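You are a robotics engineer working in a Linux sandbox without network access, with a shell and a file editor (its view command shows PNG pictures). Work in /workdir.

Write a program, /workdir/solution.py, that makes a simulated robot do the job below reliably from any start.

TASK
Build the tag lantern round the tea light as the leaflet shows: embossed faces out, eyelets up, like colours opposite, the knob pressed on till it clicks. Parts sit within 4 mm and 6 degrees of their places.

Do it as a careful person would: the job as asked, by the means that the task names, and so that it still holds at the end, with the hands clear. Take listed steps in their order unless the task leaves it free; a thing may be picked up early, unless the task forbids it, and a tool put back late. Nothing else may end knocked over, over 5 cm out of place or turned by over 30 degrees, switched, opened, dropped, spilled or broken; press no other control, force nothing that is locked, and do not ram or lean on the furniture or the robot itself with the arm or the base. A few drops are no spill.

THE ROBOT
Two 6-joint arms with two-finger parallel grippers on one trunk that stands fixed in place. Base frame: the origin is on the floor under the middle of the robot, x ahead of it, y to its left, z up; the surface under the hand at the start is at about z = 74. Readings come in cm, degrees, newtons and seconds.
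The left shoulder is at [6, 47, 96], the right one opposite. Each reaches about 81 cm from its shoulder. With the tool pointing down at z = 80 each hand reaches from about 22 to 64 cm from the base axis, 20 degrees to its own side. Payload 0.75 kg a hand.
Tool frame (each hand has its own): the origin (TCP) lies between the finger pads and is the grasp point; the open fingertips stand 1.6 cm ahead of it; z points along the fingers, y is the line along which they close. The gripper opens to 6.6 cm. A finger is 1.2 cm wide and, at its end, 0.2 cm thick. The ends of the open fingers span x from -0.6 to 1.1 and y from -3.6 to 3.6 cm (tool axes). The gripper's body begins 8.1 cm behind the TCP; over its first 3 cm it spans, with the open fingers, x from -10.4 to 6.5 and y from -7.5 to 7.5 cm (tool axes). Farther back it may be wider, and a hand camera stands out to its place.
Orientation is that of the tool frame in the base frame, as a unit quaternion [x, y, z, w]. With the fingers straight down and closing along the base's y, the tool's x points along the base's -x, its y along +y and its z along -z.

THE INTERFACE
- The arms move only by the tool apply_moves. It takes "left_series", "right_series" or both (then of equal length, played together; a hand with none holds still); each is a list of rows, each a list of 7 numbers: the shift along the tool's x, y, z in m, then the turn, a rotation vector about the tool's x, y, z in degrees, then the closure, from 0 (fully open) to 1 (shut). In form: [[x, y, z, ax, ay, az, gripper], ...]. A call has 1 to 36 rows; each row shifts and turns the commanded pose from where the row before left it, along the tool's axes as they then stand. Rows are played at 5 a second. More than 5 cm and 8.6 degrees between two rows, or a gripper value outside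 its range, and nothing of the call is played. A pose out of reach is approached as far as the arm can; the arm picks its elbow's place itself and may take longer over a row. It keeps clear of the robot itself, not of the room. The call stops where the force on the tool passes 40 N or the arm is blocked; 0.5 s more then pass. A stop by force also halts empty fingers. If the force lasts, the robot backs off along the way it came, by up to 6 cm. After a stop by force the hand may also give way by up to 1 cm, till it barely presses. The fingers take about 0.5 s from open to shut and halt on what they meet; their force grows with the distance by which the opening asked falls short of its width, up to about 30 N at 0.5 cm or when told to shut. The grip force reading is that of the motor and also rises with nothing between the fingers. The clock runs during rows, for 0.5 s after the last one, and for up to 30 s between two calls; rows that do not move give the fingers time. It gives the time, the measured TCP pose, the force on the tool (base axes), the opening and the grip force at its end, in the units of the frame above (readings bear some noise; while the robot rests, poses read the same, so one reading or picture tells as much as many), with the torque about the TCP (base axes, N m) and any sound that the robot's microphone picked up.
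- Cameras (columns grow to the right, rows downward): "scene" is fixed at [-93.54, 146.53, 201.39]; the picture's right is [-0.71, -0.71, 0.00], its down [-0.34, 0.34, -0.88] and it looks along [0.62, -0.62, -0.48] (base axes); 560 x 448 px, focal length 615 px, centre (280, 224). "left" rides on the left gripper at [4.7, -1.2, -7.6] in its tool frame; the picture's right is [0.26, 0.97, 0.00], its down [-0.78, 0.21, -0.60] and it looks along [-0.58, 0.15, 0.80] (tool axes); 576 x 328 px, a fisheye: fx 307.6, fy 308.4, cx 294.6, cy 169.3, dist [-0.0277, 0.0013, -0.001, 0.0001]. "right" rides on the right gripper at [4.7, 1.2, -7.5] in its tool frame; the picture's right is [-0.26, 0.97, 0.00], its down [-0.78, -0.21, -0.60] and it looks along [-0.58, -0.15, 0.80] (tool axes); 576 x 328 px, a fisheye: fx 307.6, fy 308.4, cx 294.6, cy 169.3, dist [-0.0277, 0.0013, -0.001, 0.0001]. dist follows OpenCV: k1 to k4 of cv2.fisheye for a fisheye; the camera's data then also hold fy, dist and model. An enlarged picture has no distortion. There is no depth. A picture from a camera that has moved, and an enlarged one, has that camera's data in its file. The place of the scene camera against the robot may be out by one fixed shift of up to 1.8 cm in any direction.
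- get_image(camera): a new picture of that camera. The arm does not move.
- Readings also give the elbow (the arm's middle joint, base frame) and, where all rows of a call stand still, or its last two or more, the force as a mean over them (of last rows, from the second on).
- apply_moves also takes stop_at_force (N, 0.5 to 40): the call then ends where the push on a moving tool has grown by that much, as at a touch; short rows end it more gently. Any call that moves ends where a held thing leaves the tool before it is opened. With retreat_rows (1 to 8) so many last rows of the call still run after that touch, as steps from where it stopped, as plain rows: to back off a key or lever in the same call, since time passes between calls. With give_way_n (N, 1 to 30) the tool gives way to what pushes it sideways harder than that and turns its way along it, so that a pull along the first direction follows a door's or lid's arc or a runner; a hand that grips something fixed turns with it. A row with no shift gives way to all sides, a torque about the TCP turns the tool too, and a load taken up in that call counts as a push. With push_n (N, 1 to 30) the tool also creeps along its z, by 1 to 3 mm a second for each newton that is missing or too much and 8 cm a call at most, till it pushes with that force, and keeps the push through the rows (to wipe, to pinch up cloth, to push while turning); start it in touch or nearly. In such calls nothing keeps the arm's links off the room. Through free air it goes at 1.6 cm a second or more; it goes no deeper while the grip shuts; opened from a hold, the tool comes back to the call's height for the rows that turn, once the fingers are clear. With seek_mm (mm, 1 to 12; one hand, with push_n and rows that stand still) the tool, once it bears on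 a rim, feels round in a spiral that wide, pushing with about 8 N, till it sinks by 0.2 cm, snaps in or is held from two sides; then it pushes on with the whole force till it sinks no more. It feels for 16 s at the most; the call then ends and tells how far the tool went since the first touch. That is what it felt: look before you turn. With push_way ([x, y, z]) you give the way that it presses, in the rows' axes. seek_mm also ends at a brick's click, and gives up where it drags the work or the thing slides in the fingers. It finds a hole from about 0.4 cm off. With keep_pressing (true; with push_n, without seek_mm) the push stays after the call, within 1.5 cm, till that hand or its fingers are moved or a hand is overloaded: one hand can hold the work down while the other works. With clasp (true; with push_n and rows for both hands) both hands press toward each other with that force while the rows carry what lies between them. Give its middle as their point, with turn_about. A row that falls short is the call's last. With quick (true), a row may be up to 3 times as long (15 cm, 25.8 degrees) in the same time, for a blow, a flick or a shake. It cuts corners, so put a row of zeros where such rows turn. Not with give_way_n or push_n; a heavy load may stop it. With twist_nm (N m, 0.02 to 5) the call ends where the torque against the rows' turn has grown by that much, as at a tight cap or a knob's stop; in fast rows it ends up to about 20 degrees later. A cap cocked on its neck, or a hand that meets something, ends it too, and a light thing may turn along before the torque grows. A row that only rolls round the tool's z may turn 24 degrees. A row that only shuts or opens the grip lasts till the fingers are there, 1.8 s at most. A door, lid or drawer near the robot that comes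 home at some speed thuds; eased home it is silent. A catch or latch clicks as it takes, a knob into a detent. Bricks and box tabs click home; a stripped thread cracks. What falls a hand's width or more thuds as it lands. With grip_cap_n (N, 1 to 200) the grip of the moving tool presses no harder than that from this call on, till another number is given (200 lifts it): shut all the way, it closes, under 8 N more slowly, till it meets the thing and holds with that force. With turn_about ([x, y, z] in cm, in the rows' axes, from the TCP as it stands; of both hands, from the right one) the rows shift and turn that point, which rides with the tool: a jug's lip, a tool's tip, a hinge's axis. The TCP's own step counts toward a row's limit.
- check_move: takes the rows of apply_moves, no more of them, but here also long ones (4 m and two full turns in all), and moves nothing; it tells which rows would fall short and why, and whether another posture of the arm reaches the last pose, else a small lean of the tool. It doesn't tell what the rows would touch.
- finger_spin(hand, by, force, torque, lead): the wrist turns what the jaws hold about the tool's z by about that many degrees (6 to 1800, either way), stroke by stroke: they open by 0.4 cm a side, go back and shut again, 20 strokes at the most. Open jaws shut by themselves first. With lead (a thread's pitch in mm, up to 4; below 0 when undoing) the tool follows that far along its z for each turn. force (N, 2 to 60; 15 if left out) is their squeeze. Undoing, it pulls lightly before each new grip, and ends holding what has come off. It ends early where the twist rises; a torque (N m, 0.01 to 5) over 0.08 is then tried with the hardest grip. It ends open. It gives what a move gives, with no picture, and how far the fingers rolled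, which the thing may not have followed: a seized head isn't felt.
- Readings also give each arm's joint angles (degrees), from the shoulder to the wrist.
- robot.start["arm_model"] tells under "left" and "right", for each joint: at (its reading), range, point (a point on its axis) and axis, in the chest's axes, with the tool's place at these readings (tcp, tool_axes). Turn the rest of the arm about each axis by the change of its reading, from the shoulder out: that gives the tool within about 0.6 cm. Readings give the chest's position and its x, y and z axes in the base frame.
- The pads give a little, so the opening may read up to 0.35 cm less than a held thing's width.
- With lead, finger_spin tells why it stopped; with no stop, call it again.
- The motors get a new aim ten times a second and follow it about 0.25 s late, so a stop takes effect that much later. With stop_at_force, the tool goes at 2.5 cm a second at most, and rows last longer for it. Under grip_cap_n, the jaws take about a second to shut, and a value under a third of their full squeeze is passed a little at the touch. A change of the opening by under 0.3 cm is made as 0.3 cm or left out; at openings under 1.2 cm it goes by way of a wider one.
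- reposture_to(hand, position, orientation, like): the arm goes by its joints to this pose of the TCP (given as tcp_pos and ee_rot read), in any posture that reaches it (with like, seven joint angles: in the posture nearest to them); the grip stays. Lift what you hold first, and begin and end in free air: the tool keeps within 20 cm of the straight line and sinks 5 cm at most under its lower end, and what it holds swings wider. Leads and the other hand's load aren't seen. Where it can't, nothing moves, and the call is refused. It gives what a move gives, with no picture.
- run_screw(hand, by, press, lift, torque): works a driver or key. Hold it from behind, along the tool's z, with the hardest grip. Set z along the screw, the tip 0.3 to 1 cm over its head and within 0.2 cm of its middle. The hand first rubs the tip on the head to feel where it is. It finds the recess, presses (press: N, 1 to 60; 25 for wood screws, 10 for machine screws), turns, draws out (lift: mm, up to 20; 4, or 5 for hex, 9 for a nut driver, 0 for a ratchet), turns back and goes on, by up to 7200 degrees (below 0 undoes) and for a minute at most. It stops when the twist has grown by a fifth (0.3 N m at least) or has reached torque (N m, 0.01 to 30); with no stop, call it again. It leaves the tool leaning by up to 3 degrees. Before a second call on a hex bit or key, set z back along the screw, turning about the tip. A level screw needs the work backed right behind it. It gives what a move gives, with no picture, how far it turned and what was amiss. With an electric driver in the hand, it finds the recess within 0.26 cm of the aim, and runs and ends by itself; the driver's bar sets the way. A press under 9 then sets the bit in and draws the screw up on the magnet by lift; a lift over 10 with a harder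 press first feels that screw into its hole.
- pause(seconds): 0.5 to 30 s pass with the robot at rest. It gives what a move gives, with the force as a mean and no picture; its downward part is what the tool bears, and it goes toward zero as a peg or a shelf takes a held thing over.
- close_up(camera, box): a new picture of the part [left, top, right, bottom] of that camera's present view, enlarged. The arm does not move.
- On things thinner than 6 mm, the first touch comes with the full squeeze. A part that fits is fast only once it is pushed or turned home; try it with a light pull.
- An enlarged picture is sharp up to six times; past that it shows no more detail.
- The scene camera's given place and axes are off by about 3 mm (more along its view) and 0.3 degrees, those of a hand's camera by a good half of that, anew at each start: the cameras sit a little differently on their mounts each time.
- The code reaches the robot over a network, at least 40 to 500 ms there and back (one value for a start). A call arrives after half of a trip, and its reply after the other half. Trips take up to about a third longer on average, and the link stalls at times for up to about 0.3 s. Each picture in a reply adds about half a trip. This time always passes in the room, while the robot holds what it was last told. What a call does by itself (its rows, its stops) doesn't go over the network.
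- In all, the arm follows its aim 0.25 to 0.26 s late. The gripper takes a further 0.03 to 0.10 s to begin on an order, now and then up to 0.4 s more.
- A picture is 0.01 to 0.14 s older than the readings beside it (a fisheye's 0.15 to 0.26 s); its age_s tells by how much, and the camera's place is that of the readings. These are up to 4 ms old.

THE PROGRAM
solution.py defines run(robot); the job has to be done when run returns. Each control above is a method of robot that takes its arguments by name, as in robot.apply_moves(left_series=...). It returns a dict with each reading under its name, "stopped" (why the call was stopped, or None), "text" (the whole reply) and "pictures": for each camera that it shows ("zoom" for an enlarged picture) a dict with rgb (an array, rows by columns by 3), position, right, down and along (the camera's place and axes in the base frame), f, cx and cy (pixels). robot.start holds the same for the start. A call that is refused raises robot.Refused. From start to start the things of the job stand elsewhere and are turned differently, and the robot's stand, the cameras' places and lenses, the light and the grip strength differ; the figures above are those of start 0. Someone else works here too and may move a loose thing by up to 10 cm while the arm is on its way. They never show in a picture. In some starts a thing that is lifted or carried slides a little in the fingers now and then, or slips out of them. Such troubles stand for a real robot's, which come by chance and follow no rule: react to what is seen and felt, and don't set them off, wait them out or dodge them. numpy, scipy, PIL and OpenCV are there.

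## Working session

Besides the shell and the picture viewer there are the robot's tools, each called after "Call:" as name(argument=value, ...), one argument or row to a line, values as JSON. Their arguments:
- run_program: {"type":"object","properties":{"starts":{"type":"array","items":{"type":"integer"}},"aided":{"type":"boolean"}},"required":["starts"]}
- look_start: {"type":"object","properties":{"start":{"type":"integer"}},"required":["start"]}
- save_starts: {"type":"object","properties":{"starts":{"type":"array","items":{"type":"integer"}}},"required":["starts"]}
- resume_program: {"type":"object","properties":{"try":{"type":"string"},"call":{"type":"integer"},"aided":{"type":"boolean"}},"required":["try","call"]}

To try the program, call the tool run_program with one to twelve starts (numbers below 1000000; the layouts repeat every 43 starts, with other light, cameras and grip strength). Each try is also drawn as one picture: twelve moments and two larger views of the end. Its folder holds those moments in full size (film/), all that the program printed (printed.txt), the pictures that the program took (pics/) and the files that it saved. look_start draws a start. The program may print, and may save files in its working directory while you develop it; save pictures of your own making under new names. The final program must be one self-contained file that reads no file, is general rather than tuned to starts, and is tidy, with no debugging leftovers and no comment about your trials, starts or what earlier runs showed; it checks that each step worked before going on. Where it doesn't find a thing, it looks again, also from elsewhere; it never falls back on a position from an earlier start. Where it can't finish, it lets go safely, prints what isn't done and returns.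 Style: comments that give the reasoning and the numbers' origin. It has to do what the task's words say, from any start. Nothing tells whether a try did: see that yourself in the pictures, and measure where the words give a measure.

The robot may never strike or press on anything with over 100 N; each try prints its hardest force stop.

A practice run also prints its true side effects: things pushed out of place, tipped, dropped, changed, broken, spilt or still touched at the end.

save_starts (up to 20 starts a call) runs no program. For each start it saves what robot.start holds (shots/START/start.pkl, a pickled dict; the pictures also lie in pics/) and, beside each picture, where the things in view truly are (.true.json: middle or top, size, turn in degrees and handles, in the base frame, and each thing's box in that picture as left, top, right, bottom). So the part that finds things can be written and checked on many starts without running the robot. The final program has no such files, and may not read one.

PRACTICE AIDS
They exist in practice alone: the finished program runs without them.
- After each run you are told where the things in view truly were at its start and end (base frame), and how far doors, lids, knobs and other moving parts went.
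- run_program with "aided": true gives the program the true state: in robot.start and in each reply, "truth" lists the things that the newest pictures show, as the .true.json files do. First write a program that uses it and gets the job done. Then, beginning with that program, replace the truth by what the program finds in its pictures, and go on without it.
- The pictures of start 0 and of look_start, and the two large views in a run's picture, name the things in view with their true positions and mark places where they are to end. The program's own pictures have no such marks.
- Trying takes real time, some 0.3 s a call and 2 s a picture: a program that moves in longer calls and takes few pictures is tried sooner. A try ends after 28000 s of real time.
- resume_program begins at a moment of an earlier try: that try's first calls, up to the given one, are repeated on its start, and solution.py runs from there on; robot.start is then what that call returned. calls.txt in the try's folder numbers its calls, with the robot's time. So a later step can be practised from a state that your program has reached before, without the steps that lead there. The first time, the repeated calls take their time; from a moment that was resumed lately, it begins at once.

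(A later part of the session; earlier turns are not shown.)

View /workdir/chk/r.png

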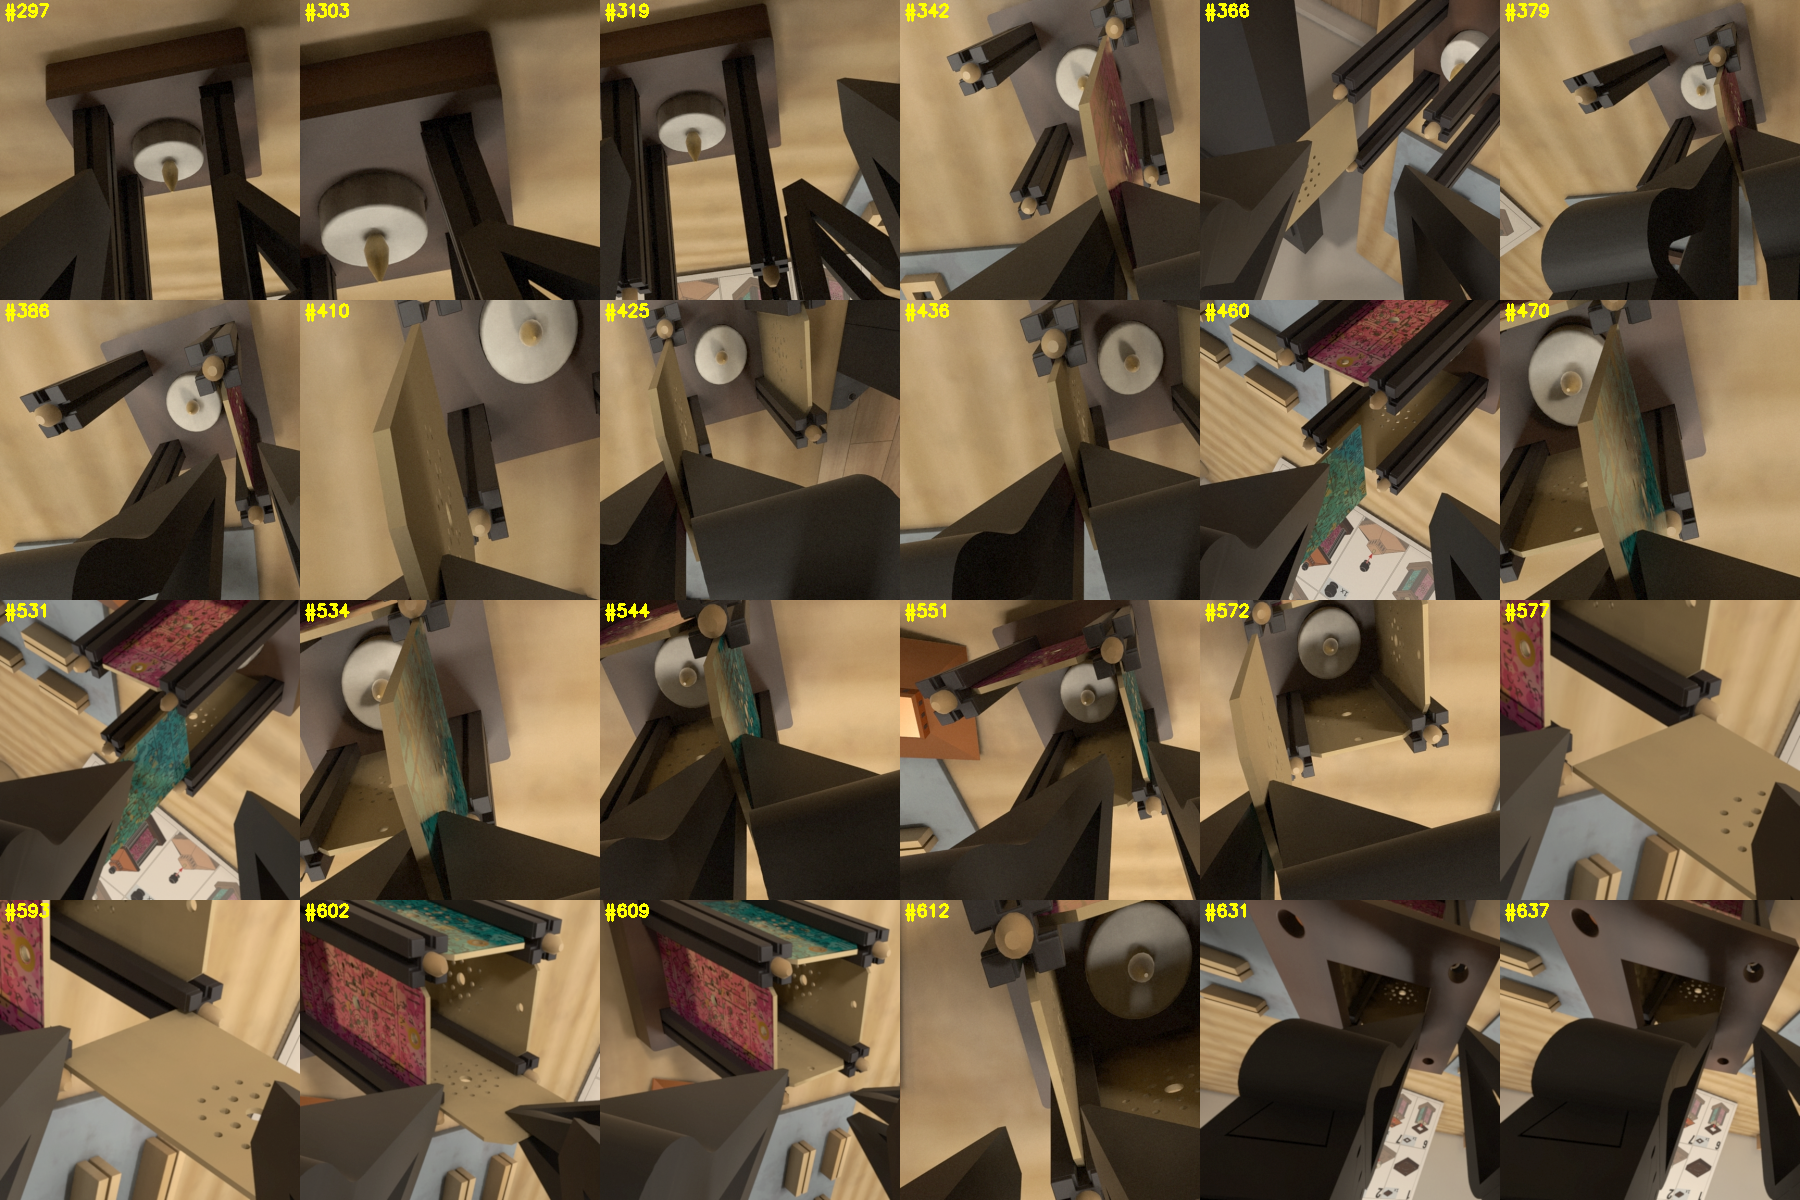

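View /workdir/runs/070_start650/film.png

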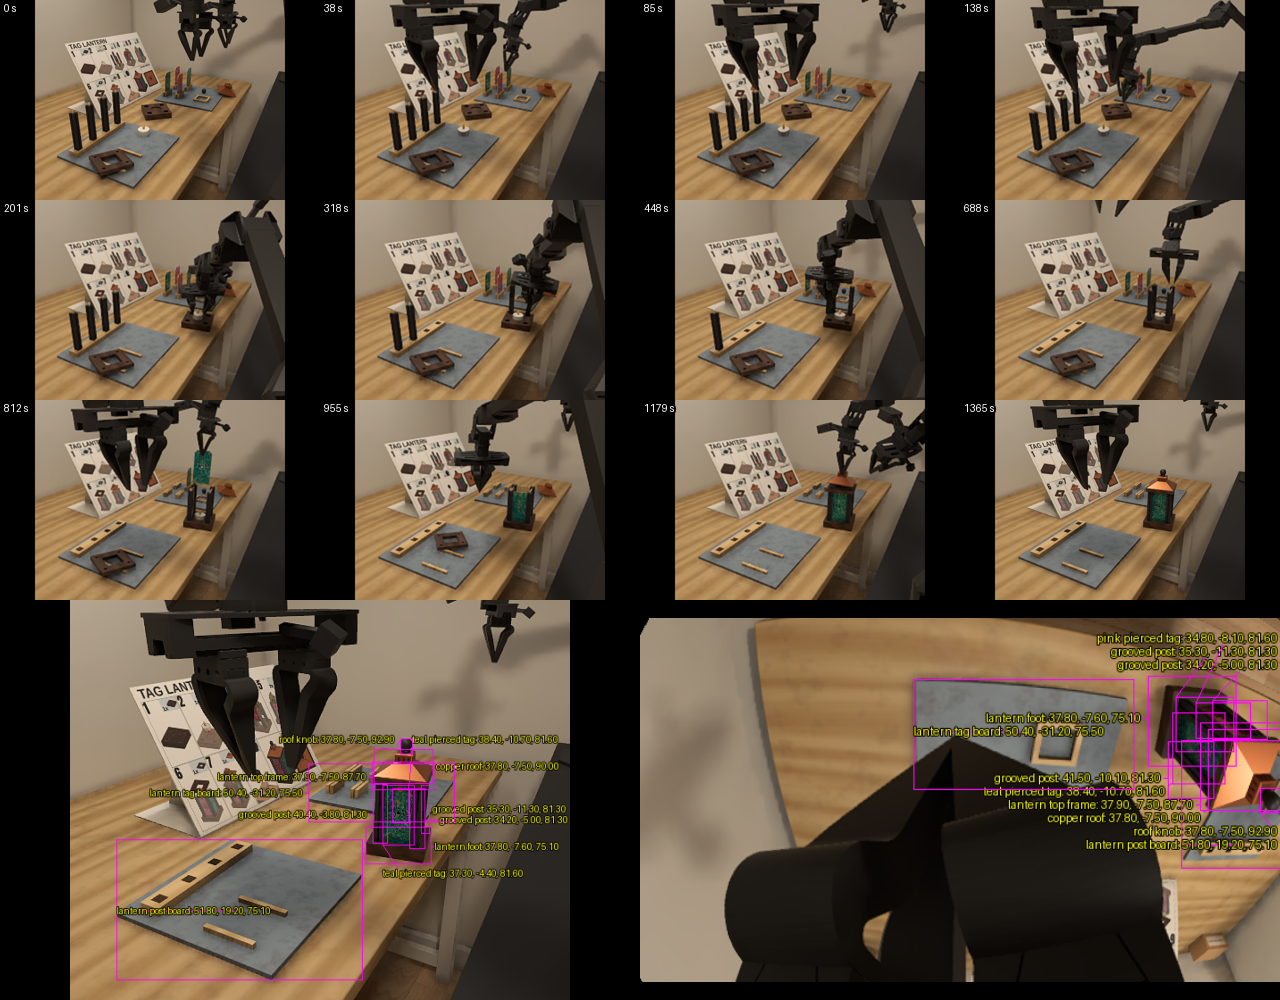

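View /workdir/runs/070_start652/film.png

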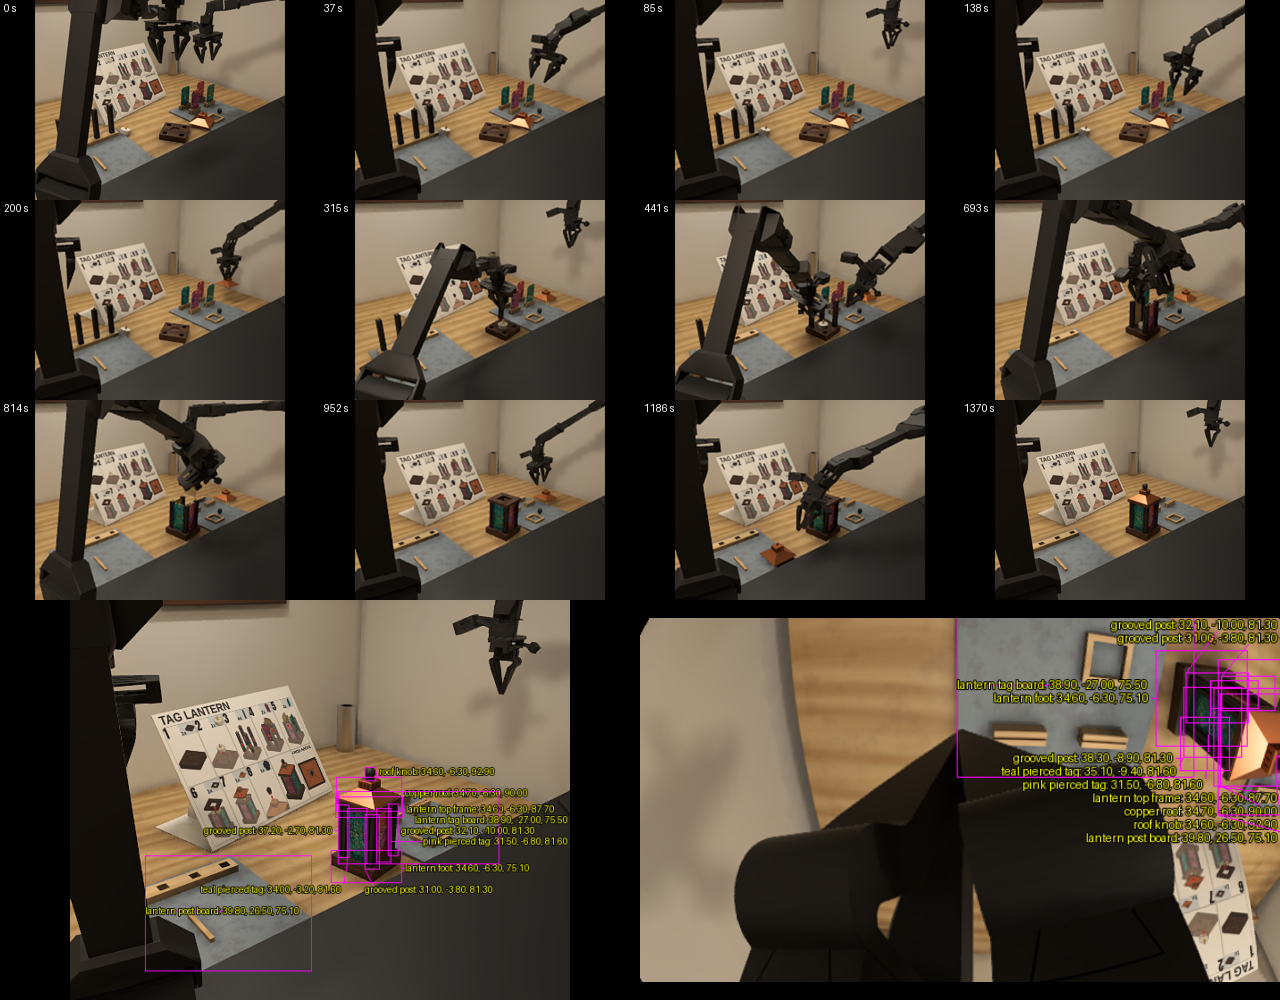

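Call:
run_program(
  starts=[660,661,662,663,664,665,666,667,668,669,670,671],
)

```text
start 660: the program ran to its end; ended at 1301 s after 773 calls; force stops 0; side effects: none; picture: runs/071_start660/film.png
truly, at the start (base frame, cm): lantern foot middle [42.8, -1.9, 75.1], turned 110.0 degrees; battery tea light middle [47.6, 21.7, 76.6], turned 59.0 degrees; grooved post middle [55.3, 34.9, 81.5], turned -90.0 degrees; grooved post middle [55.3, 28.9, 81.5], turned -90.0 degrees; grooved post middle [55.3, 22.9, 81.5], turned -90.0 degrees; grooved post middle [55.3, 16.9, 81.5], turned -90.0 degrees; pink pierced tag middle [49.2, -22.9, 80.2], turned -90.0 degrees; teal pierced tag middle [49.2, -33.9, 80.2], turned -90.0 degrees; pink pierced tag middle [55.2, -33.9, 80.2], turned -90.0 degrees; teal pierced tag middle [55.2, -22.9, 80.2], turned -90.0 degrees; lantern top frame middle [46.9, 34.0, 76.0], turned 142.0 degrees; copper roof middle [30.8, -25.9, 77.1], turned -52.0 degrees; roof knob middle [46.2, -35.0, 75.9], turned -63.0 degrees; lantern tag board middle [45.2, -28.4, 75.5], turned -90.0 degrees; lantern post board middle [46.8, 25.9, 75.1], turned -90.0 degrees
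truly, at the end (base frame, cm): lantern foot middle [34.9, -6.1, 75.1], turned 100.0 degrees; grooved post middle [31.2, -3.5, 81.3], turned -170.0 degrees; grooved post middle [37.5, -2.4, 81.3], turned -170.0 degrees; grooved post middle [32.3, -9.7, 81.3], turned -170.0 degrees; grooved post middle [38.5, -8.7, 81.3], turned -170.0 degrees; teal pierced tag middle [35.4, -9.2, 81.6], turned 10.0 degrees; pink pierced tag middle [31.8, -6.6, 81.6], turned -80.0 degrees; teal pierced tag middle [34.4, -3.0, 81.6], turned -170.0 degrees; lantern top frame middle [34.9, -6.1, 87.7], turned 100.0 degrees; copper roof middle [35.0, -6.2, 90.0], turned -80.0 degrees; roof knob middle [35.0, -6.1, 92.9], turned 5.0 degrees; lantern tag board middle [45.0, -28.5, 75.5], turned -90.0 degrees; lantern post board middle [46.5, 25.9, 75.1], turned -90.0 degrees
The lantern is built.

start 661: the program ran to its end; ended at 1201 s after 818 calls; force stops 0; side effects: none; picture: runs/071_start661/film.png
truly, at the start (base frame, cm): lantern foot middle [53.0, -2.5, 75.1], turned 78.0 degrees; battery tea light middle [53.7, 12.2, 76.3], turned -167.0 degrees; grooved post middle [58.5, 35.5, 81.5], turned -90.0 degrees; grooved post middle [58.5, 29.5, 81.5], turned -90.0 degrees; grooved post middle [58.5, 23.5, 81.5], turned -90.0 degrees; grooved post middle [58.5, 17.5, 81.5], turned -90.0 degrees; pink pierced tag middle [53.4, -21.0, 80.2], turned -86.0 degrees; teal pierced tag middle [54.3, -32.0, 80.2], turned -86.0 degrees; pink pierced tag middle [60.3, -31.6, 80.2], turned -86.0 degrees; teal pierced tag middle [59.4, -20.6, 80.2], turned -86.0 degrees; lantern top frame middle [47.1, 34.2, 76.1], turned -143.0 degrees; copper roof middle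 [38.3, -26.3, 77.5], turned 8.0 degrees; roof knob middle [51.3, -29.9, 75.9], turned -10.0 degrees; lantern tag board middle [49.9, -26.8, 75.5], turned -86.0 degrees
truly, at the end (base frame, cm): lantern foot middle [37.2, -7.0, 75.1], turned 101.0 degrees; grooved post middle [33.5, -4.4, 81.3], turned -169.0 degrees; grooved post middle [39.8, -3.2, 81.3], turned -169.0 degrees; grooved post middle [34.7, -10.6, 81.3], turned -169.0 degrees; grooved post middle [40.9, -9.4, 81.3], turned -169.0 degrees; teal pierced tag middle [37.8, -10.0, 81.6], turned 11.0 degrees; pink pierced tag middle [34.1, -7.5, 81.6], turned -80.0 degrees; lantern top frame middle [37.3, -7.0, 87.7], turned 100.0 degrees; copper roof middle [37.3, -7.0, 90.0], turned 10.0 degrees; roof knob middle [37.3, -7.0, 92.9], turned 28.0 degrees; lantern tag board middle [49.5, -26.9, 75.5], turned -86.0 degrees; lantern post board middle [49.7, 26.6, 75.1], turned -90.0 degrees
The lantern is built.

start 662: the program ran to its end; ended at 1111 s after 710 calls; force stops 0; side effects: none; picture: runs/071_start662/film.png
truly, at the start (base frame, cm): lantern foot middle [53.3, -3.3, 75.1], turned -138.0 degrees; battery tea light middle [34.7, 16.4, 76.6], turned -161.0 degrees; grooved post middle [57.0, 28.0, 81.5], turned -94.0 degrees; grooved post middle [56.6, 22.0, 81.5], turned -94.0 degrees; grooved post middle [56.1, 16.0, 81.5], turned -94.0 degrees; grooved post middle [55.7, 10.1, 81.5], turned -94.0 degrees; pink pierced tag middle [47.6, -27.5, 80.2], turned -89.0 degrees; teal pierced tag middle [47.8, -38.5, 80.2], turned -89.0 degrees; pink pierced tag middle [53.8, -38.3, 80.2], turned -89.0 degrees; teal pierced tag middle [53.6, -27.3, 80.2],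 turned -89.0 degrees; lantern top frame middle [41.8, 31.9, 75.8], turned 30.0 degrees; copper roof middle [36.8, -46.1, 77.4], turned 138.0 degrees; roof knob middle [44.1, -36.1, 75.9], turned -70.0 degrees; lantern tag board middle [43.7, -33.0, 75.5], turned -89.0 degrees; inking leaflet middle [68.1, 86.0, 85.3], turned -90.0 degrees
truly, at the end (base frame, cm): lantern foot middle [35.0, -6.3, 75.1], turned -170.0 degrees; battery tea light middle [35.0, -6.4, 77.5], turned 106.0 degrees; grooved post middle [31.4, -3.7, 81.3], turned -170.0 degrees; grooved post middle [37.6, -2.7, 81.3], turned -170.0 degrees; grooved post middle [32.5, -9.9, 81.3], turned -170.0 degrees; grooved post middle [38.7, -8.9, 81.3], turned -171.0 degrees; teal pierced tag middle [35.6, -9.4, 81.6], turned 10.0 degrees; pink pierced tag middle [32.0, -6.9, 81.6], turned -81.0 degrees; lantern top frame middle [35.0, -6.3, 87.7], turned 100.0 degrees; copper roof middle [35.0, -6.4, 90.0], turned -170.0 degrees; roof knob middle [35.0, -6.4, 92.9], turned -32.0 degrees; lantern tag board middle [43.4, -33.1, 75.5], turned -89.0 degrees; lantern post board middle [47.5, 19.8, 75.1], turned -94.0 degrees
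The lantern is built.

start 663: the program ran to its end; ended at 1202 s after 770 calls; force stops 0; side effects: none; picture: runs/071_start663/film.png
truly, at the start (base frame, cm): lantern foot middle [46.9, 0.3, 75.1], turned 99.0 degrees; battery tea light middle [58.5, 35.3, 76.3], turned -61.0 degrees; grooved post middle [57.4, 30.1, 81.5], turned -103.0 degrees; grooved post middle [56.0, 24.2, 81.5], turned -103.0 degrees; grooved post middle [54.6, 18.4, 81.5], turned -103.0 degrees; grooved post middle [53.2, 12.6, 81.5], turned -103.0 degrees; pink pierced tag middle [48.5, -22.2, 80.2], turned -82.0 degrees; teal pierced tag middle [49.9, -33.1, 80.2], turned -82.0 degrees; pink pierced tag middle [55.9, -32.3, 80.2], turned -82.0 degrees; teal pierced tag middle [54.4, -21.4, 80.2], turned -82.0 degrees; lantern top frame middle [41.1, 28.4, 75.8], turned -35.0 degrees; copper roof middle [35.9, -41.8, 77.4], turned 94.0 degrees; roof knob middle [42.3, -35.2, 75.9], turned 56.0 degrees; lantern tag board middle [45.3, -28.1, 75.5], turned -82.0 degrees
truly, at the end (base frame, cm): lantern foot middle [34.7, -5.6, 75.1], turned 99.0 degrees; grooved post middle [31.1, -3.0, 81.3], turned -171.0 degrees; grooved post middle [37.3, -2.0, 81.3], turned -169.0 degrees; grooved post middle [32.1, -9.3, 81.3], turned -170.0 degrees; grooved post middle [38.4, -8.2, 81.3], turned -170.0 degrees; teal pierced tag middle [35.3, -8.8, 81.6], turned 9.0 degrees; pink pierced tag middle [31.7, -6.2, 81.6], turned -81.0 degrees; teal pierced tag middle [34.2, -2.6, 81.6], turned -171.0 degrees; lantern top frame middle [34.8, -5.7, 87.7], turned 10.0 degrees; copper roof middle [34.9, -5.7, 90.0], turned -170.0 degrees; roof knob middle [34.9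, -5.7, 92.9], turned 95.0 degrees; lantern tag board middle [44.7, -28.2, 75.5], turned -83.0 degrees; lantern post board middle [46.8, 23.3, 75.1], turned -103.0 degrees
frame: the frame has slipped out of the fingers; trying again
The lantern is built.

start 664: the program ran to its end; ended at 1112 s after 786 calls; force stops 0; side effects: none; picture: runs/071_start664/film.png
truly, at the start (base frame, cm): lantern foot middle [48.5, -0.1, 75.1], turned 7.0 degrees; battery tea light middle [45.2, 25.5, 76.6], turned 0.0 degrees; grooved post middle [56.9, 35.0, 81.5], turned -93.0 degrees; grooved post middle [56.6, 29.0, 81.5], turned -93.0 degrees; grooved post middle [56.2, 23.0, 81.5], turned -93.0 degrees; grooved post middle [55.9, 17.0, 81.5], turned -93.0 degrees; pink pierced tag middle [49.5, -21.6, 80.2], turned -91.0 degrees; teal pierced tag middle [49.3, -32.6, 80.2], turned -91.0 degrees; pink pierced tag middle [55.3, -32.7, 80.2], turned -91.0 degrees; teal pierced tag middle [55.5, -21.7, 80.2], turned -91.0 degrees; lantern top frame middle [43.4, 36.8, 76.1], turned -122.0 degrees; copper roof middle [30.9, -36.4, 77.2], turned 127.0 degrees; roof knob middle [40.6, -29.4, 75.9], turned -114.0 degrees; lantern tag board middle [45.4, -27.0, 75.5], turned -91.0 degrees; inking leaflet middle [68.1, 91.0, 85.3], turned -90.0 degrees
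truly, at the end (base frame, cm): lantern foot middle [35.5, -5.6, 75.1], turned 8.0 degrees; grooved post middle [31.9, -2.9, 81.3], turned -172.0 degrees; grooved post middle [38.2, -2.0, 81.3], turned -172.0 degrees; grooved post middle [32.8, -9.2, 81.3], turned -172.0 degrees; grooved post middle [39.1, -8.3, 81.3], turned -172.0 degrees; teal pierced tag middle [36.0, -8.8, 81.6], turned 8.0 degrees; pink pierced tag middle [32.4, -6.1, 81.6], turned -82.0 degrees; teal pierced tag middle [35.1, -2.4, 81.6], turned -172.0 degrees; lantern top frame middle [35.5, -5.6, 87.7], turned -81.0 degrees; copper roof middle [35.4, -5.6, 90.0], turned -171.0 degrees; roof knob middle [35.4, -5.6, 92.9], turned -130.0 degrees; lantern tag board middle [45.2, -27.1, 75.5], turned -91.0 degrees; lantern post board middle [47.8, 26.4, 75.1], turned -93.0 degrees
The lantern is built.

start 665: the program ran to its end; ended at 1119 s after 757 calls; force stops 0; side effects: none; picture: runs/071_start665/film.png
truly, at the start (base frame, cm): lantern foot middle [45.1, -3.3, 75.1], turned -25.0 degrees; battery tea light middle [53.5, 10.3, 76.6], turned 106.0 degrees; grooved post middle [62.7, 28.5, 81.5], turned -102.0 degrees; grooved post middle [61.5, 22.6, 81.5], turned -102.0 degrees; grooved post middle [60.2, 16.8, 81.5], turned -102.0 degrees; grooved post middle [58.9, 10.9, 81.5], turned -102.0 degrees; pink pierced tag middle [54.0, -28.0, 80.2], turned -90.0 degrees; teal pierced tag middle [54.0, -39.0, 80.2], turned -90.0 degrees; pink pierced tag middle [60.0, -39.0, 80.2], turned -90.0 degrees; teal pierced tag middle [60.0, -28.0, 80.2], turned -90.0 degrees; lantern top frame middle [50.2, 22.3, 75.9], turned -125.0 degrees; copper roof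 middle [35.4, -45.3, 77.1], turned 97.0 degrees; roof knob middle [45.1, -37.4, 75.9], turned 5.0 degrees; lantern tag board middle [50.0, -33.5, 75.5], turned -90.0 degrees
truly, at the end (base frame, cm): lantern foot middle [36.7, -6.6, 75.1], turned 9.0 degrees; grooved post middle [33.1, -4.0, 81.3], turned -171.0 degrees; grooved post middle [39.3, -3.0, 81.3], turned -170.0 degrees; grooved post middle [34.1, -10.2, 81.3], turned -171.0 degrees; grooved post middle [40.4, -9.2, 81.3], turned -170.0 degrees; teal pierced tag middle [37.2, -9.7, 81.6], turned 9.0 degrees; pink pierced tag middle [33.6, -7.1, 81.6], turned -81.0 degrees; teal pierced tag middle [36.2, -3.5, 81.6], turned -171.0 degrees; lantern top frame middle [36.7, -6.6, 87.7], turned 99.0 degrees; copper roof middle [36.7, -6.6, 90.0], turned -80.0 degrees; roof knob middle [36.7, -6.6, 92.9], turned 16.0 degrees; lantern tag board middle [49.9, -33.5, 75.5], turned -90.0 degrees; lantern post board middle [52.1, 21.6, 75.1], turned -102.0 degrees
foot: the foot isn't where it should be; looking again
The lantern is built.

start 666: the program ran to its end; ended at 1223 s after 730 calls; force stops 0; side effects: none; picture: runs/071_start666/film.png
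truly, at the start (base frame, cm): lantern foot middle [45.7, -6.9, 75.1], turned 159.0 degrees; battery tea light middle [45.9, 23.5, 76.6], turned -82.0 degrees; grooved post middle [54.9, 34.9, 81.5], turned -86.0 degrees; grooved post middle [55.3, 28.9, 81.5], turned -86.0 degrees; grooved post middle [55.8, 22.9, 81.5], turned -86.0 degrees; grooved post middle [56.2, 16.9, 81.5], turned -86.0 degrees; pink pierced tag middle [49.0, -23.0, 80.2], turned -90.0 degrees; teal pierced tag middle [49.0, -34.0, 80.2], turned -90.0 degrees; pink pierced tag middle [55.0, -34.0, 80.2], turned -90.0 degrees; teal pierced tag middle [55.0, -23.0, 80.2], turned -90.0 degrees; lantern top frame middle [40.6, 34.8, 76.1], turned -21.0 degrees; copper roof middle [31.5, -42.8, 77.1], turned 80.0 degrees; roof knob middle [39.7, -30.8, 75.9], turned -98.0 degrees; lantern tag board middle [45.0, -28.5, 75.5], turned -90.0 degrees; inking leaflet middle [68.1, 91.0, 85.3], turned -90.0 degrees
truly, at the end (base frame, cm): lantern foot middle [35.4, -6.4, 75.1], turned -172.0 degrees; grooved post middle [31.8, -3.7, 81.3], turned -172.0 degrees; grooved post middle [38.1, -2.8, 81.3], turned -172.0 degrees; grooved post middle [32.7, -9.9, 81.3], turned -172.0 degrees; grooved post middle [39.0, -9.0, 81.3], turned -172.0 degrees; teal pierced tag middle [35.9, -9.5, 81.6], turned 8.0 degrees; pink pierced tag middle [32.2, -6.8, 81.6], turned -82.0 degrees; lantern top frame middle [35.5, -6.4, 87.7], turned -172.0 degrees; copper roof middle [35.5, -6.3, 90.0], turned -172.0 degrees; roof knob middle [35.5, -6.3, 92.9], turned -123.0 degrees; lantern tag board middle [44.4, -28.5, 75.5], turned -90.0 degrees; lantern post board middle [46.7, 25.4, 75.1], turned -86.0 degrees
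tea light: the tea light isn't where it should be; trying again
roof: the left arm was held up on its way (something is in it); trying again
The lantern is built.

start 667: the program ran to its end; ended at 1463 s after 788 calls; force stops 0; side effects: none; picture: runs/071_start667/film.png
truly, at the start (base frame, cm): lantern foot middle [52.9, -1.3, 75.1], turned -114.0 degrees; battery tea light middle [45.3, 13.5, 76.6], turned -29.0 degrees; grooved post middle [53.7, 32.9, 81.5], turned -87.0 degrees; grooved post middle [54.0, 26.9, 81.5], turned -87.0 degrees; grooved post middle [54.4, 20.9, 81.5], turned -87.0 degrees; grooved post middle [54.7, 14.9, 81.5], turned -87.0 degrees; pink pierced tag middle [48.3, -20.3, 80.2], turned -84.0 degrees; teal pierced tag middle [49.5, -31.3, 80.2], turned -84.0 degrees; pink pierced tag middle [55.5, -30.6, 80.2], turned -84.0 degrees; teal pierced tag middle [54.3, -19.7, 80.2], turned -84.0 degrees; lantern top frame middle [45.7, 28.9, 76.0], turned -176.0 degrees; copper roof middle [32.9, -33.9, 77.4], turned 179.0 degrees; roof knob middle [51.4, -37.8, 75.9], turned -142.0 degrees; lantern tag board middle [44.9, -26.2, 75.5], turned -84.0 degrees; lantern post board middle [45.7, 23.4, 75.1], turned -87.0 degrees; lantern leaflet middle [75.4, 7.4, 87.3], turned -103.0 degrees
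truly, at the end (base frame, cm): lantern foot middle [35.3, -6.5, 75.1], turned -81.0 degrees; grooved post middle [31.7, -3.8, 81.3], turned -172.0 degrees; grooved post middle [37.9, -2.8, 81.3], turned -171.0 degrees; grooved post middle [32.6, -10.1, 81.3], turned -171.0 degrees; grooved post middle [38.9, -9.1, 81.3], turned -171.0 degrees; teal pierced tag middle [35.8, -9.6, 81.6], turned 9.0 degrees; pink pierced tag middle [32.2, -6.9, 81.6], turned -82.0 degrees; teal pierced tag middle [34.8, -3.3, 81.6], turned -171.0 degrees; lantern top frame middle [35.3, -6.5, 87.7], turned 99.0 degrees; copper roof middle [35.4, -6.5, 90.0], turned -171.0 degrees; roof knob middle [35.4, -6.5, 92.9], turned -39.0 degrees; lantern tag board middle [44.6, -26.3, 75.5], turned -84.0 degrees; lantern post board middle [45.3, 23.3, 75.1], turned -87.0 degrees
The lantern is built.

start 668: the program ran to its end; ended at 1384 s after 830 calls; force stops 0; side effects: none; picture: runs/071_start668/film.png
truly, at the start (base frame, cm): lantern foot middle [46.7, -1.9, 75.1], turned 5.0 degrees; battery tea light middle [53.5, 13.7, 76.3], turned 42.0 degrees; grooved post middle [52.0, 33.1, 81.5], turned -102.0 degrees; grooved post middle [50.7, 27.2, 81.5], turned -102.0 degrees; grooved post middle [49.5, 21.4, 81.5], turned -102.0 degrees; grooved post middle [48.2, 15.5, 81.5], turned -102.0 degrees; pink pierced tag middle [44.0, -23.0, 80.2], turned -90.0 degrees; teal pierced tag middle [44.0, -34.0, 80.2], turned -90.0 degrees; pink pierced tag middle [50.0, -34.0, 80.2], turned -90.0 degrees; teal pierced tag middle [50.0, -23.0, 80.2], turned -90.0 degrees; lantern top frame middle [38.0, 38.0, 76.0], turned 91.0 degrees; copper roof middle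 [30.8, -16.6, 77.4], turned -6.0 degrees; roof knob middle [44.7, -45.9, 75.1], turned 115.0 degrees; lantern tag board middle [40.0, -28.5, 75.5], turned -90.0 degrees; lantern post board middle [41.8, 26.1, 75.1], turned -102.0 degrees; lantern leaflet middle [71.1, -1.9, 87.3], turned -87.0 degrees
truly, at the end (base frame, cm): lantern foot middle [34.8, -6.9, 75.1], turned 11.0 degrees; grooved post middle [31.2, -4.4, 81.3], turned -169.0 degrees; grooved post middle [37.4, -3.2, 81.3], turned -169.0 degrees; grooved post middle [32.3, -10.6, 81.3], turned -169.0 degrees; grooved post middle [38.5, -9.5, 81.3], turned -79.0 degrees; teal pierced tag middle [35.5, -10.1, 81.6], turned 10.0 degrees; pink pierced tag middle [31.8, -7.5, 81.6], turned -79.0 degrees; teal pierced tag middle [34.3, -3.8, 81.6], turned -169.0 degrees; lantern top frame middle [34.9, -7.0, 87.7], turned 11.0 degrees; copper roof middle [35.0, -7.0, 90.0], turned -79.0 degrees; roof knob middle [35.0, -7.0, 92.9], turned -103.0 degrees; lantern tag board middle [39.8, -28.5, 75.5], turned -90.0 degrees; lantern post board middle [41.5, 26.1, 75.1], turned -102.0 degrees
The lantern is built.

start 669: the program ran to its end; ended at 1272 s after 743 calls; force stops 0; side effects: none; picture: runs/071_start669/film.png
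truly, at the start (base frame, cm): lantern foot middle [53.0, -3.6, 75.1], turned -58.0 degrees; battery tea light middle [44.2, 11.2, 76.6], turned -148.0 degrees; grooved post middle [61.0, 29.2, 81.5], turned -85.0 degrees; grooved post middle [61.5, 23.2, 81.5], turned -85.0 degrees; grooved post middle [62.0, 17.3, 81.5], turned -85.0 degrees; grooved post middle [62.5, 11.3, 81.5], turned -85.0 degrees; pink pierced tag middle [51.9, -27.6, 80.2], turned -76.0 degrees; teal pierced tag middle [54.6, -38.2, 80.2], turned -76.0 degrees; pink pierced tag middle [60.4, -36.8, 80.2], turned -76.0 degrees; teal pierced tag middle [57.8, -26.1, 80.2], turned -76.0 degrees; lantern top frame middle [50.5, 26.8, 76.1], turned -103.0 degrees; copper roof middle [37.3, -25.4, 77.5], turned 131.0 degrees; roof knob middle [47.8, -37.8, 75.9], turned 166.0 degrees; lantern tag board middle [49.4, -33.9, 75.5], turned -76.0 degrees
truly, at the end (base frame, cm): lantern foot middle [37.1, -5.9, 75.1], turned -80.0 degrees; grooved post middle [33.4, -3.4, 81.3], turned -170.0 degrees; grooved post middle [39.7, -2.2, 81.3], turned -170.0 degrees; grooved post middle [34.5, -9.6, 81.3], turned -170.0 degrees; grooved post middle [40.7, -8.5, 81.3], turned -170.0 degrees; pink pierced tag middle [36.6, -2.8, 81.6], turned -169.0 degrees; pink pierced tag middle [37.7, -9.0, 81.6], turned 10.0 degrees; teal pierced tag middle [34.0, -6.4, 81.6], turned -80.0 degrees; lantern top frame middle [37.1, -5.9, 87.7], turned 100.0 degrees; copper roof middle [37.2, -6.0, 90.0], turned 100.0 degrees; roof knob middle [37.2, -6.0, 92.9], turned 175.0 degrees; lantern tag board middle [49.1, -33.9, 75.5], turned -76.0 degrees; lantern post board middle [52.9, 19.5, 75.1], turned -85.0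 degrees
The lantern is built.

start 670: the program ran to its end; ended at 1340 s after 859 calls; force stops 0; side effects: none; picture: runs/071_start670/film.png
truly, at the start (base frame, cm): lantern foot middle [53.6, -2.4, 75.1], turned -80.0 degrees; battery tea light middle [33.5, 21.0, 76.4], turned 92.0 degrees; grooved post middle [58.0, 33.3, 81.5], turned -98.0 degrees; grooved post middle [57.1, 27.3, 81.5], turned -98.0 degrees; grooved post middle [56.2, 21.4, 81.5], turned -98.0 degrees; grooved post middle [55.4, 15.4, 81.5], turned -98.0 degrees; pink pierced tag middle [49.0, -23.0, 80.2], turned -90.0 degrees; teal pierced tag middle [49.0, -34.0, 80.2], turned -90.0 degrees; pink pierced tag middle [55.0, -34.0, 80.2], turned -90.0 degrees; teal pierced tag middle [55.0, -23.0, 80.2], turned -90.0 degrees; lantern top frame middle [42.4, 29.9, 76.0], turned -2.0 degrees; copper roof middle [33.2, -25.4, 77.5], turned -170.0 degrees; lantern post board middle [48.3, 25.6, 75.1], turned -98.0 degrees; lantern tag board middle [45.0, -28.5, 75.5], turned -90.0 degrees
truly, at the end (base frame, cm): lantern foot middle [34.9, -7.3, 75.1], turned -80.0 degrees; battery tea light middle [34.8, -7.4, 77.5], turned -142.0 degrees; grooved post middle [31.2, -4.8, 81.3], turned -170.0 degrees; grooved post middle [37.4, -3.7, 81.3], turned -170.0 degrees; grooved post middle [32.3, -11.0, 81.3], turned -170.0 degrees; grooved post middle [38.5, -9.9, 81.3], turned -170.0 degrees; teal pierced tag middle [35.4, -10.4, 81.6], turned 10.0 degrees; pink pierced tag middle [31.7, -7.9, 81.6], turned -81.0 degrees; teal pierced tag middle [34.4, -4.3, 81.6], turned -170.0 degrees; lantern top frame middle [34.9, -7.3, 87.7], turned 100.0 degrees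; copper roof middle [34.9, -7.4, 90.0], turned -170.0 degrees; roof knob middle [34.9, -7.4, 92.9], turned -18.0 degrees; lantern tag board middle [44.7, -28.5, 75.5], turned -90.0 degrees; lantern post board middle [47.7, 25.5, 75.1], turned -99.0 degrees
roof: the roof has slipped out of the fingers; trying again
The lantern is built.

start 671: the program ran to its end; ended at 1168 s after 765 calls; force stops 0; side effects: none; picture: runs/071_start671/film.png
truly, at the start (base frame, cm): lantern foot middle [57.0, -2.0, 75.1], turned -118.0 degrees; battery tea light middle [43.5, 12.6, 76.6], turned 82.0 degrees; grooved post middle [58.9, 32.6, 81.5], turned -97.0 degrees; grooved post middle [58.1, 26.6, 81.5], turned -97.0 degrees; grooved post middle [57.4, 20.7, 81.5], turned -97.0 degrees; grooved post middle [56.7, 14.7, 81.5], turned -97.0 degrees; pink pierced tag middle [54.0, -21.7, 80.2], turned -87.0 degrees; teal pierced tag middle [54.7, -32.7, 80.2], turned -87.0 degrees; pink pierced tag middle [60.7, -32.3, 80.2], turned -87.0 degrees; teal pierced tag middle [60.0, -21.3, 80.2], turned -87.0 degrees; lantern top frame middle [49.4, 32.1, 76.1], turned -143.0 degrees; copper roof middle [35.5, -21.9, 77.1], turned -132.0 degrees; roof knob middle [50.9, -40.2, 75.9], turned -55.0 degrees; lantern tag board middle [50.3, -27.4, 75.5], turned -87.0 degrees
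truly, at the end (base frame, cm): lantern foot middle [37.3, -6.8, 75.1], turned -81.0 degrees; grooved post middle [33.7, -4.2, 81.3], turned -171.0 degrees; grooved post middle [39.9, -3.2, 81.3], turned -172.0 degrees; grooved post middle [34.6, -10.4, 81.3], turned -171.0 degrees; grooved post middle [40.9, -9.4, 81.3], turned -171.0 degrees; pink pierced tag middle [37.8, -10.0, 81.6], turned 9.0 degrees; pink pierced tag middle [36.8, -3.7, 81.6], turned -171.0 degrees; teal pierced tag middle [34.1, -7.3, 81.6], turned -81.0 degrees; lantern top frame middle [37.3, -6.8, 87.7], turned 99.0 degrees; copper roof middle [37.3, -6.9, 90.0], turned -171.0 degrees; roof knob middle [37.3, -6.9, 92.9], turned -42.0 degrees; lantern tag board middle [50.2, -27.4, 75.5], turned -87.0 degrees; lantern post board middle [48.8, 24.9, 75.1], turned -97.0 degrees
The lantern is built.
```

```bash
cd /workdir && cat runs/071_start666/printed.txt; grep -n "held up" -B32 -A6 solution.py | sed -n 1,110p; grep -v "get_image\|close_up" runs/071_start666/calls.txt | awk '$1>590' | head -70 | tr '\n' ';'
```

```text
tea light: the tea light isn't where it should be; trying again
roof: the left arm was held up on its way (something is in it); trying again
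The lantern is built.
906-        """Rows that lead the command through these joint angles, one row for each."""
907-        rows = []
908-        for joints in path:
909-            T = self.kinematics.forward(joints)
910-            step = inverse(self.command) @ T
911-            parts = int(max(np.linalg.norm(step[:3, 3]) / 4.9, np.linalg.norm(turn_of(step)) / 8.5)) + 1
912-            spin = turn_of(step) / parts
913-            for k in range(parts):
914-                rows.append([*(turn(-k * spin) @ step[:3, 3] / parts / 100), *spin, self.closure])
915-            self.command = T
916-        return rows
917-
918-    def play(self, rows):
919-        for first in range(0, len(rows), 36):
920-            series = [[float(value) for value in row] for row in rows[first:first + 36]]
921-            reply = self.link.call("apply_moves", **{f"{self.side}_series": series})
922-            if reply["stopped"]:
923-                self.lose_command()
924-                break
925-        self.refresh()
926-        if self.held and "left the tool" in (reply["stopped"] or ""):
927-            raise Slipped(self.release())
928-        return reply
929-
930-    def lose_command(self):
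931-        """After a stop the command lies somewhere near the reading."""
932-        self.command = self.read_pose()
933-        self.lag[:, 0] = 0
934-        self.lag_doubt[:, 0, 0] += 0.5 ** 2
935-
936-    def follow(self, path, free=True):
937-        """Moves through joint angles, each joint's command leading by its friction. An arm that is
938:        held up goes back the way it came.
939-
940-        `free` says that nothing is touched, so the lag at the end tells of the joints alone."""
941-        first = self.joints()
942-        before, way, aims = first, np.zeros(6), []
943-        for joints in path:
944-            # Under 0.06 degrees (0.5 mm) a joint is better left resting in its dead band.
945-            step = joints - before
946-            way = np.where(np.abs(step) > 0.06, np.sign(step), way)
947-            before = np.where(np.abs(step) > 0.06, joints, before)
948-            aims.append(joints + self.lag[:, 0] + 0.9 * way * self.lag[:, 1])
949-        stopped = self.play(self.rows_through(aims + aims[-1:]))["stopped"]
950-        miss = difference(self.pose(), self.pose(path[-1]))
951-        if stopped or (free and (np.linalg.norm(miss[:3]) > 2.5 or np.linalg.norm(miss[3:]) > 6)):
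952-            route = np.array([first, *path])
953-            back = route[np.linalg.norm(route - self.joints(), axis=1).argmin()::-1]
954-            self.play(self.rows_through(back + self.lag[:, 0]))
955-            self.lose_command()
956:            raise Trouble(f"the {self.side} arm was held up on its way ({stopped or 'something is in it'})")
957-        if free:
958-            self.learn_lag(aims[-1], way, first)
959-
960-    def learn_lag(self, aim, way, first):
961-        """One Kalman step for each joint that has moved the way it was led."""
962-        now = self.joints()
--
977-        for T in poses:
978-            way = difference(T, here)
979-            count = int(max(np.linalg.norm(way[:3]) / step, np.linalg.norm(way[3:]) / (3 * step))) + 1
980-            for part in np.arange(1, count + 1) / count:
981-                joints = self.reach(between(here, T, part), joints)
982-                path.append(joints)
983-            here = T
984-        self.follow(path, free)
985-
986-    def settle(self, T, within=0.04, tries=8, point=(0, 0, 0)):
987-        """Repeats a short move until that point of the tool is `within` so many cm of its aim."""
988-        for _ in range(tries):
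989-            if np.abs(apply(self.pose(), point) - apply(T, point)).max() < within:
990-                break
991-            self.line(T)
992-
993-    def creep(self, *poses):
994-        """Goes through poses that lie in one direction, a short move for each. Every move makes up for
995-        most of what the joints fell short in the last, which keeps the tool within 1.5 mm of its line."""
996-        for T in poses:
997-            self.line(T, step=0.4, free=False)
998-            self.lag[:, 0] += 0.6 * (self.reach(T) - self.joints())
999-
1000-    def dipped(self, joints, point, z):
1001-        """These joint angles with the shoulder alone turned until a point of the tool is at height z."""
1002-        for _ in range(3):
1003-            T, points, axes = self.kinematics.chain(joints + self.offsets)
1004-            at = apply(self.seen_error @ T, point)
1005-            joints = joints + np.eye(6)[1] * (z - at[2]) / (RAD * np.cross(axes[1], at - points[1])[2])
1006-        return joints
1007-
1008-    def bear_down(self, joints, depth):
1009:        """Commands the tool `depth` cm below where it is held up at these joint angles. Each joint is
1010-        wound up in proportion to its lever, so the push is straight down though the arm is springy."""
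1011-        T, points, axes = self.kinematics.chain(joints + self.offsets)
1012-        levers = RAD * np.cross(axes, T[:3, 3] - points)[:, 2]
1013-        wind = -levers * SOFTNESS
1014-        aim = joints + self.lag[:, 0] + wind * depth / -(wind @ levers)
1015-        return self.play(self.rows_through([aim, aim]))
591 973.9 s apply_moves;592 975.0 s apply_moves;593 976.1 s apply_moves;594 977.3 s apply_moves;595 978.6 s apply_moves;596 979.7 s apply_moves;597 980.8 s apply_moves;598 982.5 s apply_moves;599 983.9 s apply_moves;600 985.6 s apply_moves;601 987.6 s apply_moves;606 996.5 s apply_moves;607 998.0 s apply_moves;608 1004.8 s apply_moves;610 1006.6 s apply_moves;612 1008.3 s apply_moves;613 1009.4 s apply_moves;614 1010.5 s apply_moves;615 1011.9 s apply_moves;616 1013.6 s apply_moves;617 1014.7 s apply_moves;618 1022.7 s apply_moves;619 1023.8 s apply_moves;620 1032.9 s apply_moves;621 1039.8 s apply_moves;622 1047.8 s apply_moves;623 1054.7 s apply_moves;624 1056.0 s apply_moves;625 1057.7 s apply_moves;626 1059.1 s apply_moves;627 1064.0 s apply_moves;628 1065.2 s apply_moves;629 1072.6 s apply_moves;634 1076.2 s apply_moves;639 1079.3 s apply_moves;640 1080.4 s apply_moves;641 1081.7 s apply_moves;642 1082.9 s apply_moves;643 1084.0 s apply_moves;644 1085.1 s apply_moves;645 1086.2 s apply_moves;646 1087.3 s apply_moves;647 1091.2 s apply_moves;648 1092.6 s apply_moves;649 1094.5 s apply_moves;654 1103.4 s apply_moves;655 1107.7 s apply_moves;657 1110.9 s apply_moves;659 1114.0 s apply_moves;661 1117.4 s apply_moves;663 1119.4 s apply_moves;664 1122.8 s apply_moves;666 1129.0 s apply_moves;668 1132.1 s apply_moves;669 1133.2 s apply_moves;670 1137.8 s apply_moves;672 1139.7 s apply_moves;674 1141.3 s apply_moves;675 1142.6 s apply_moves;676 1144.3 s apply_moves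;677 1145.5 s apply_moves;678 1151.2 s apply_moves;679 1152.3 s apply_moves;680 1159.2 s apply_moves;685 1162.5 s apply_moves;686 1163.6 s apply_moves;691 1166.8 s apply_moves;692 1168.0 s apply_moves;693 1169.1 s apply_moves;694 1170.2 s apply_moves;
```

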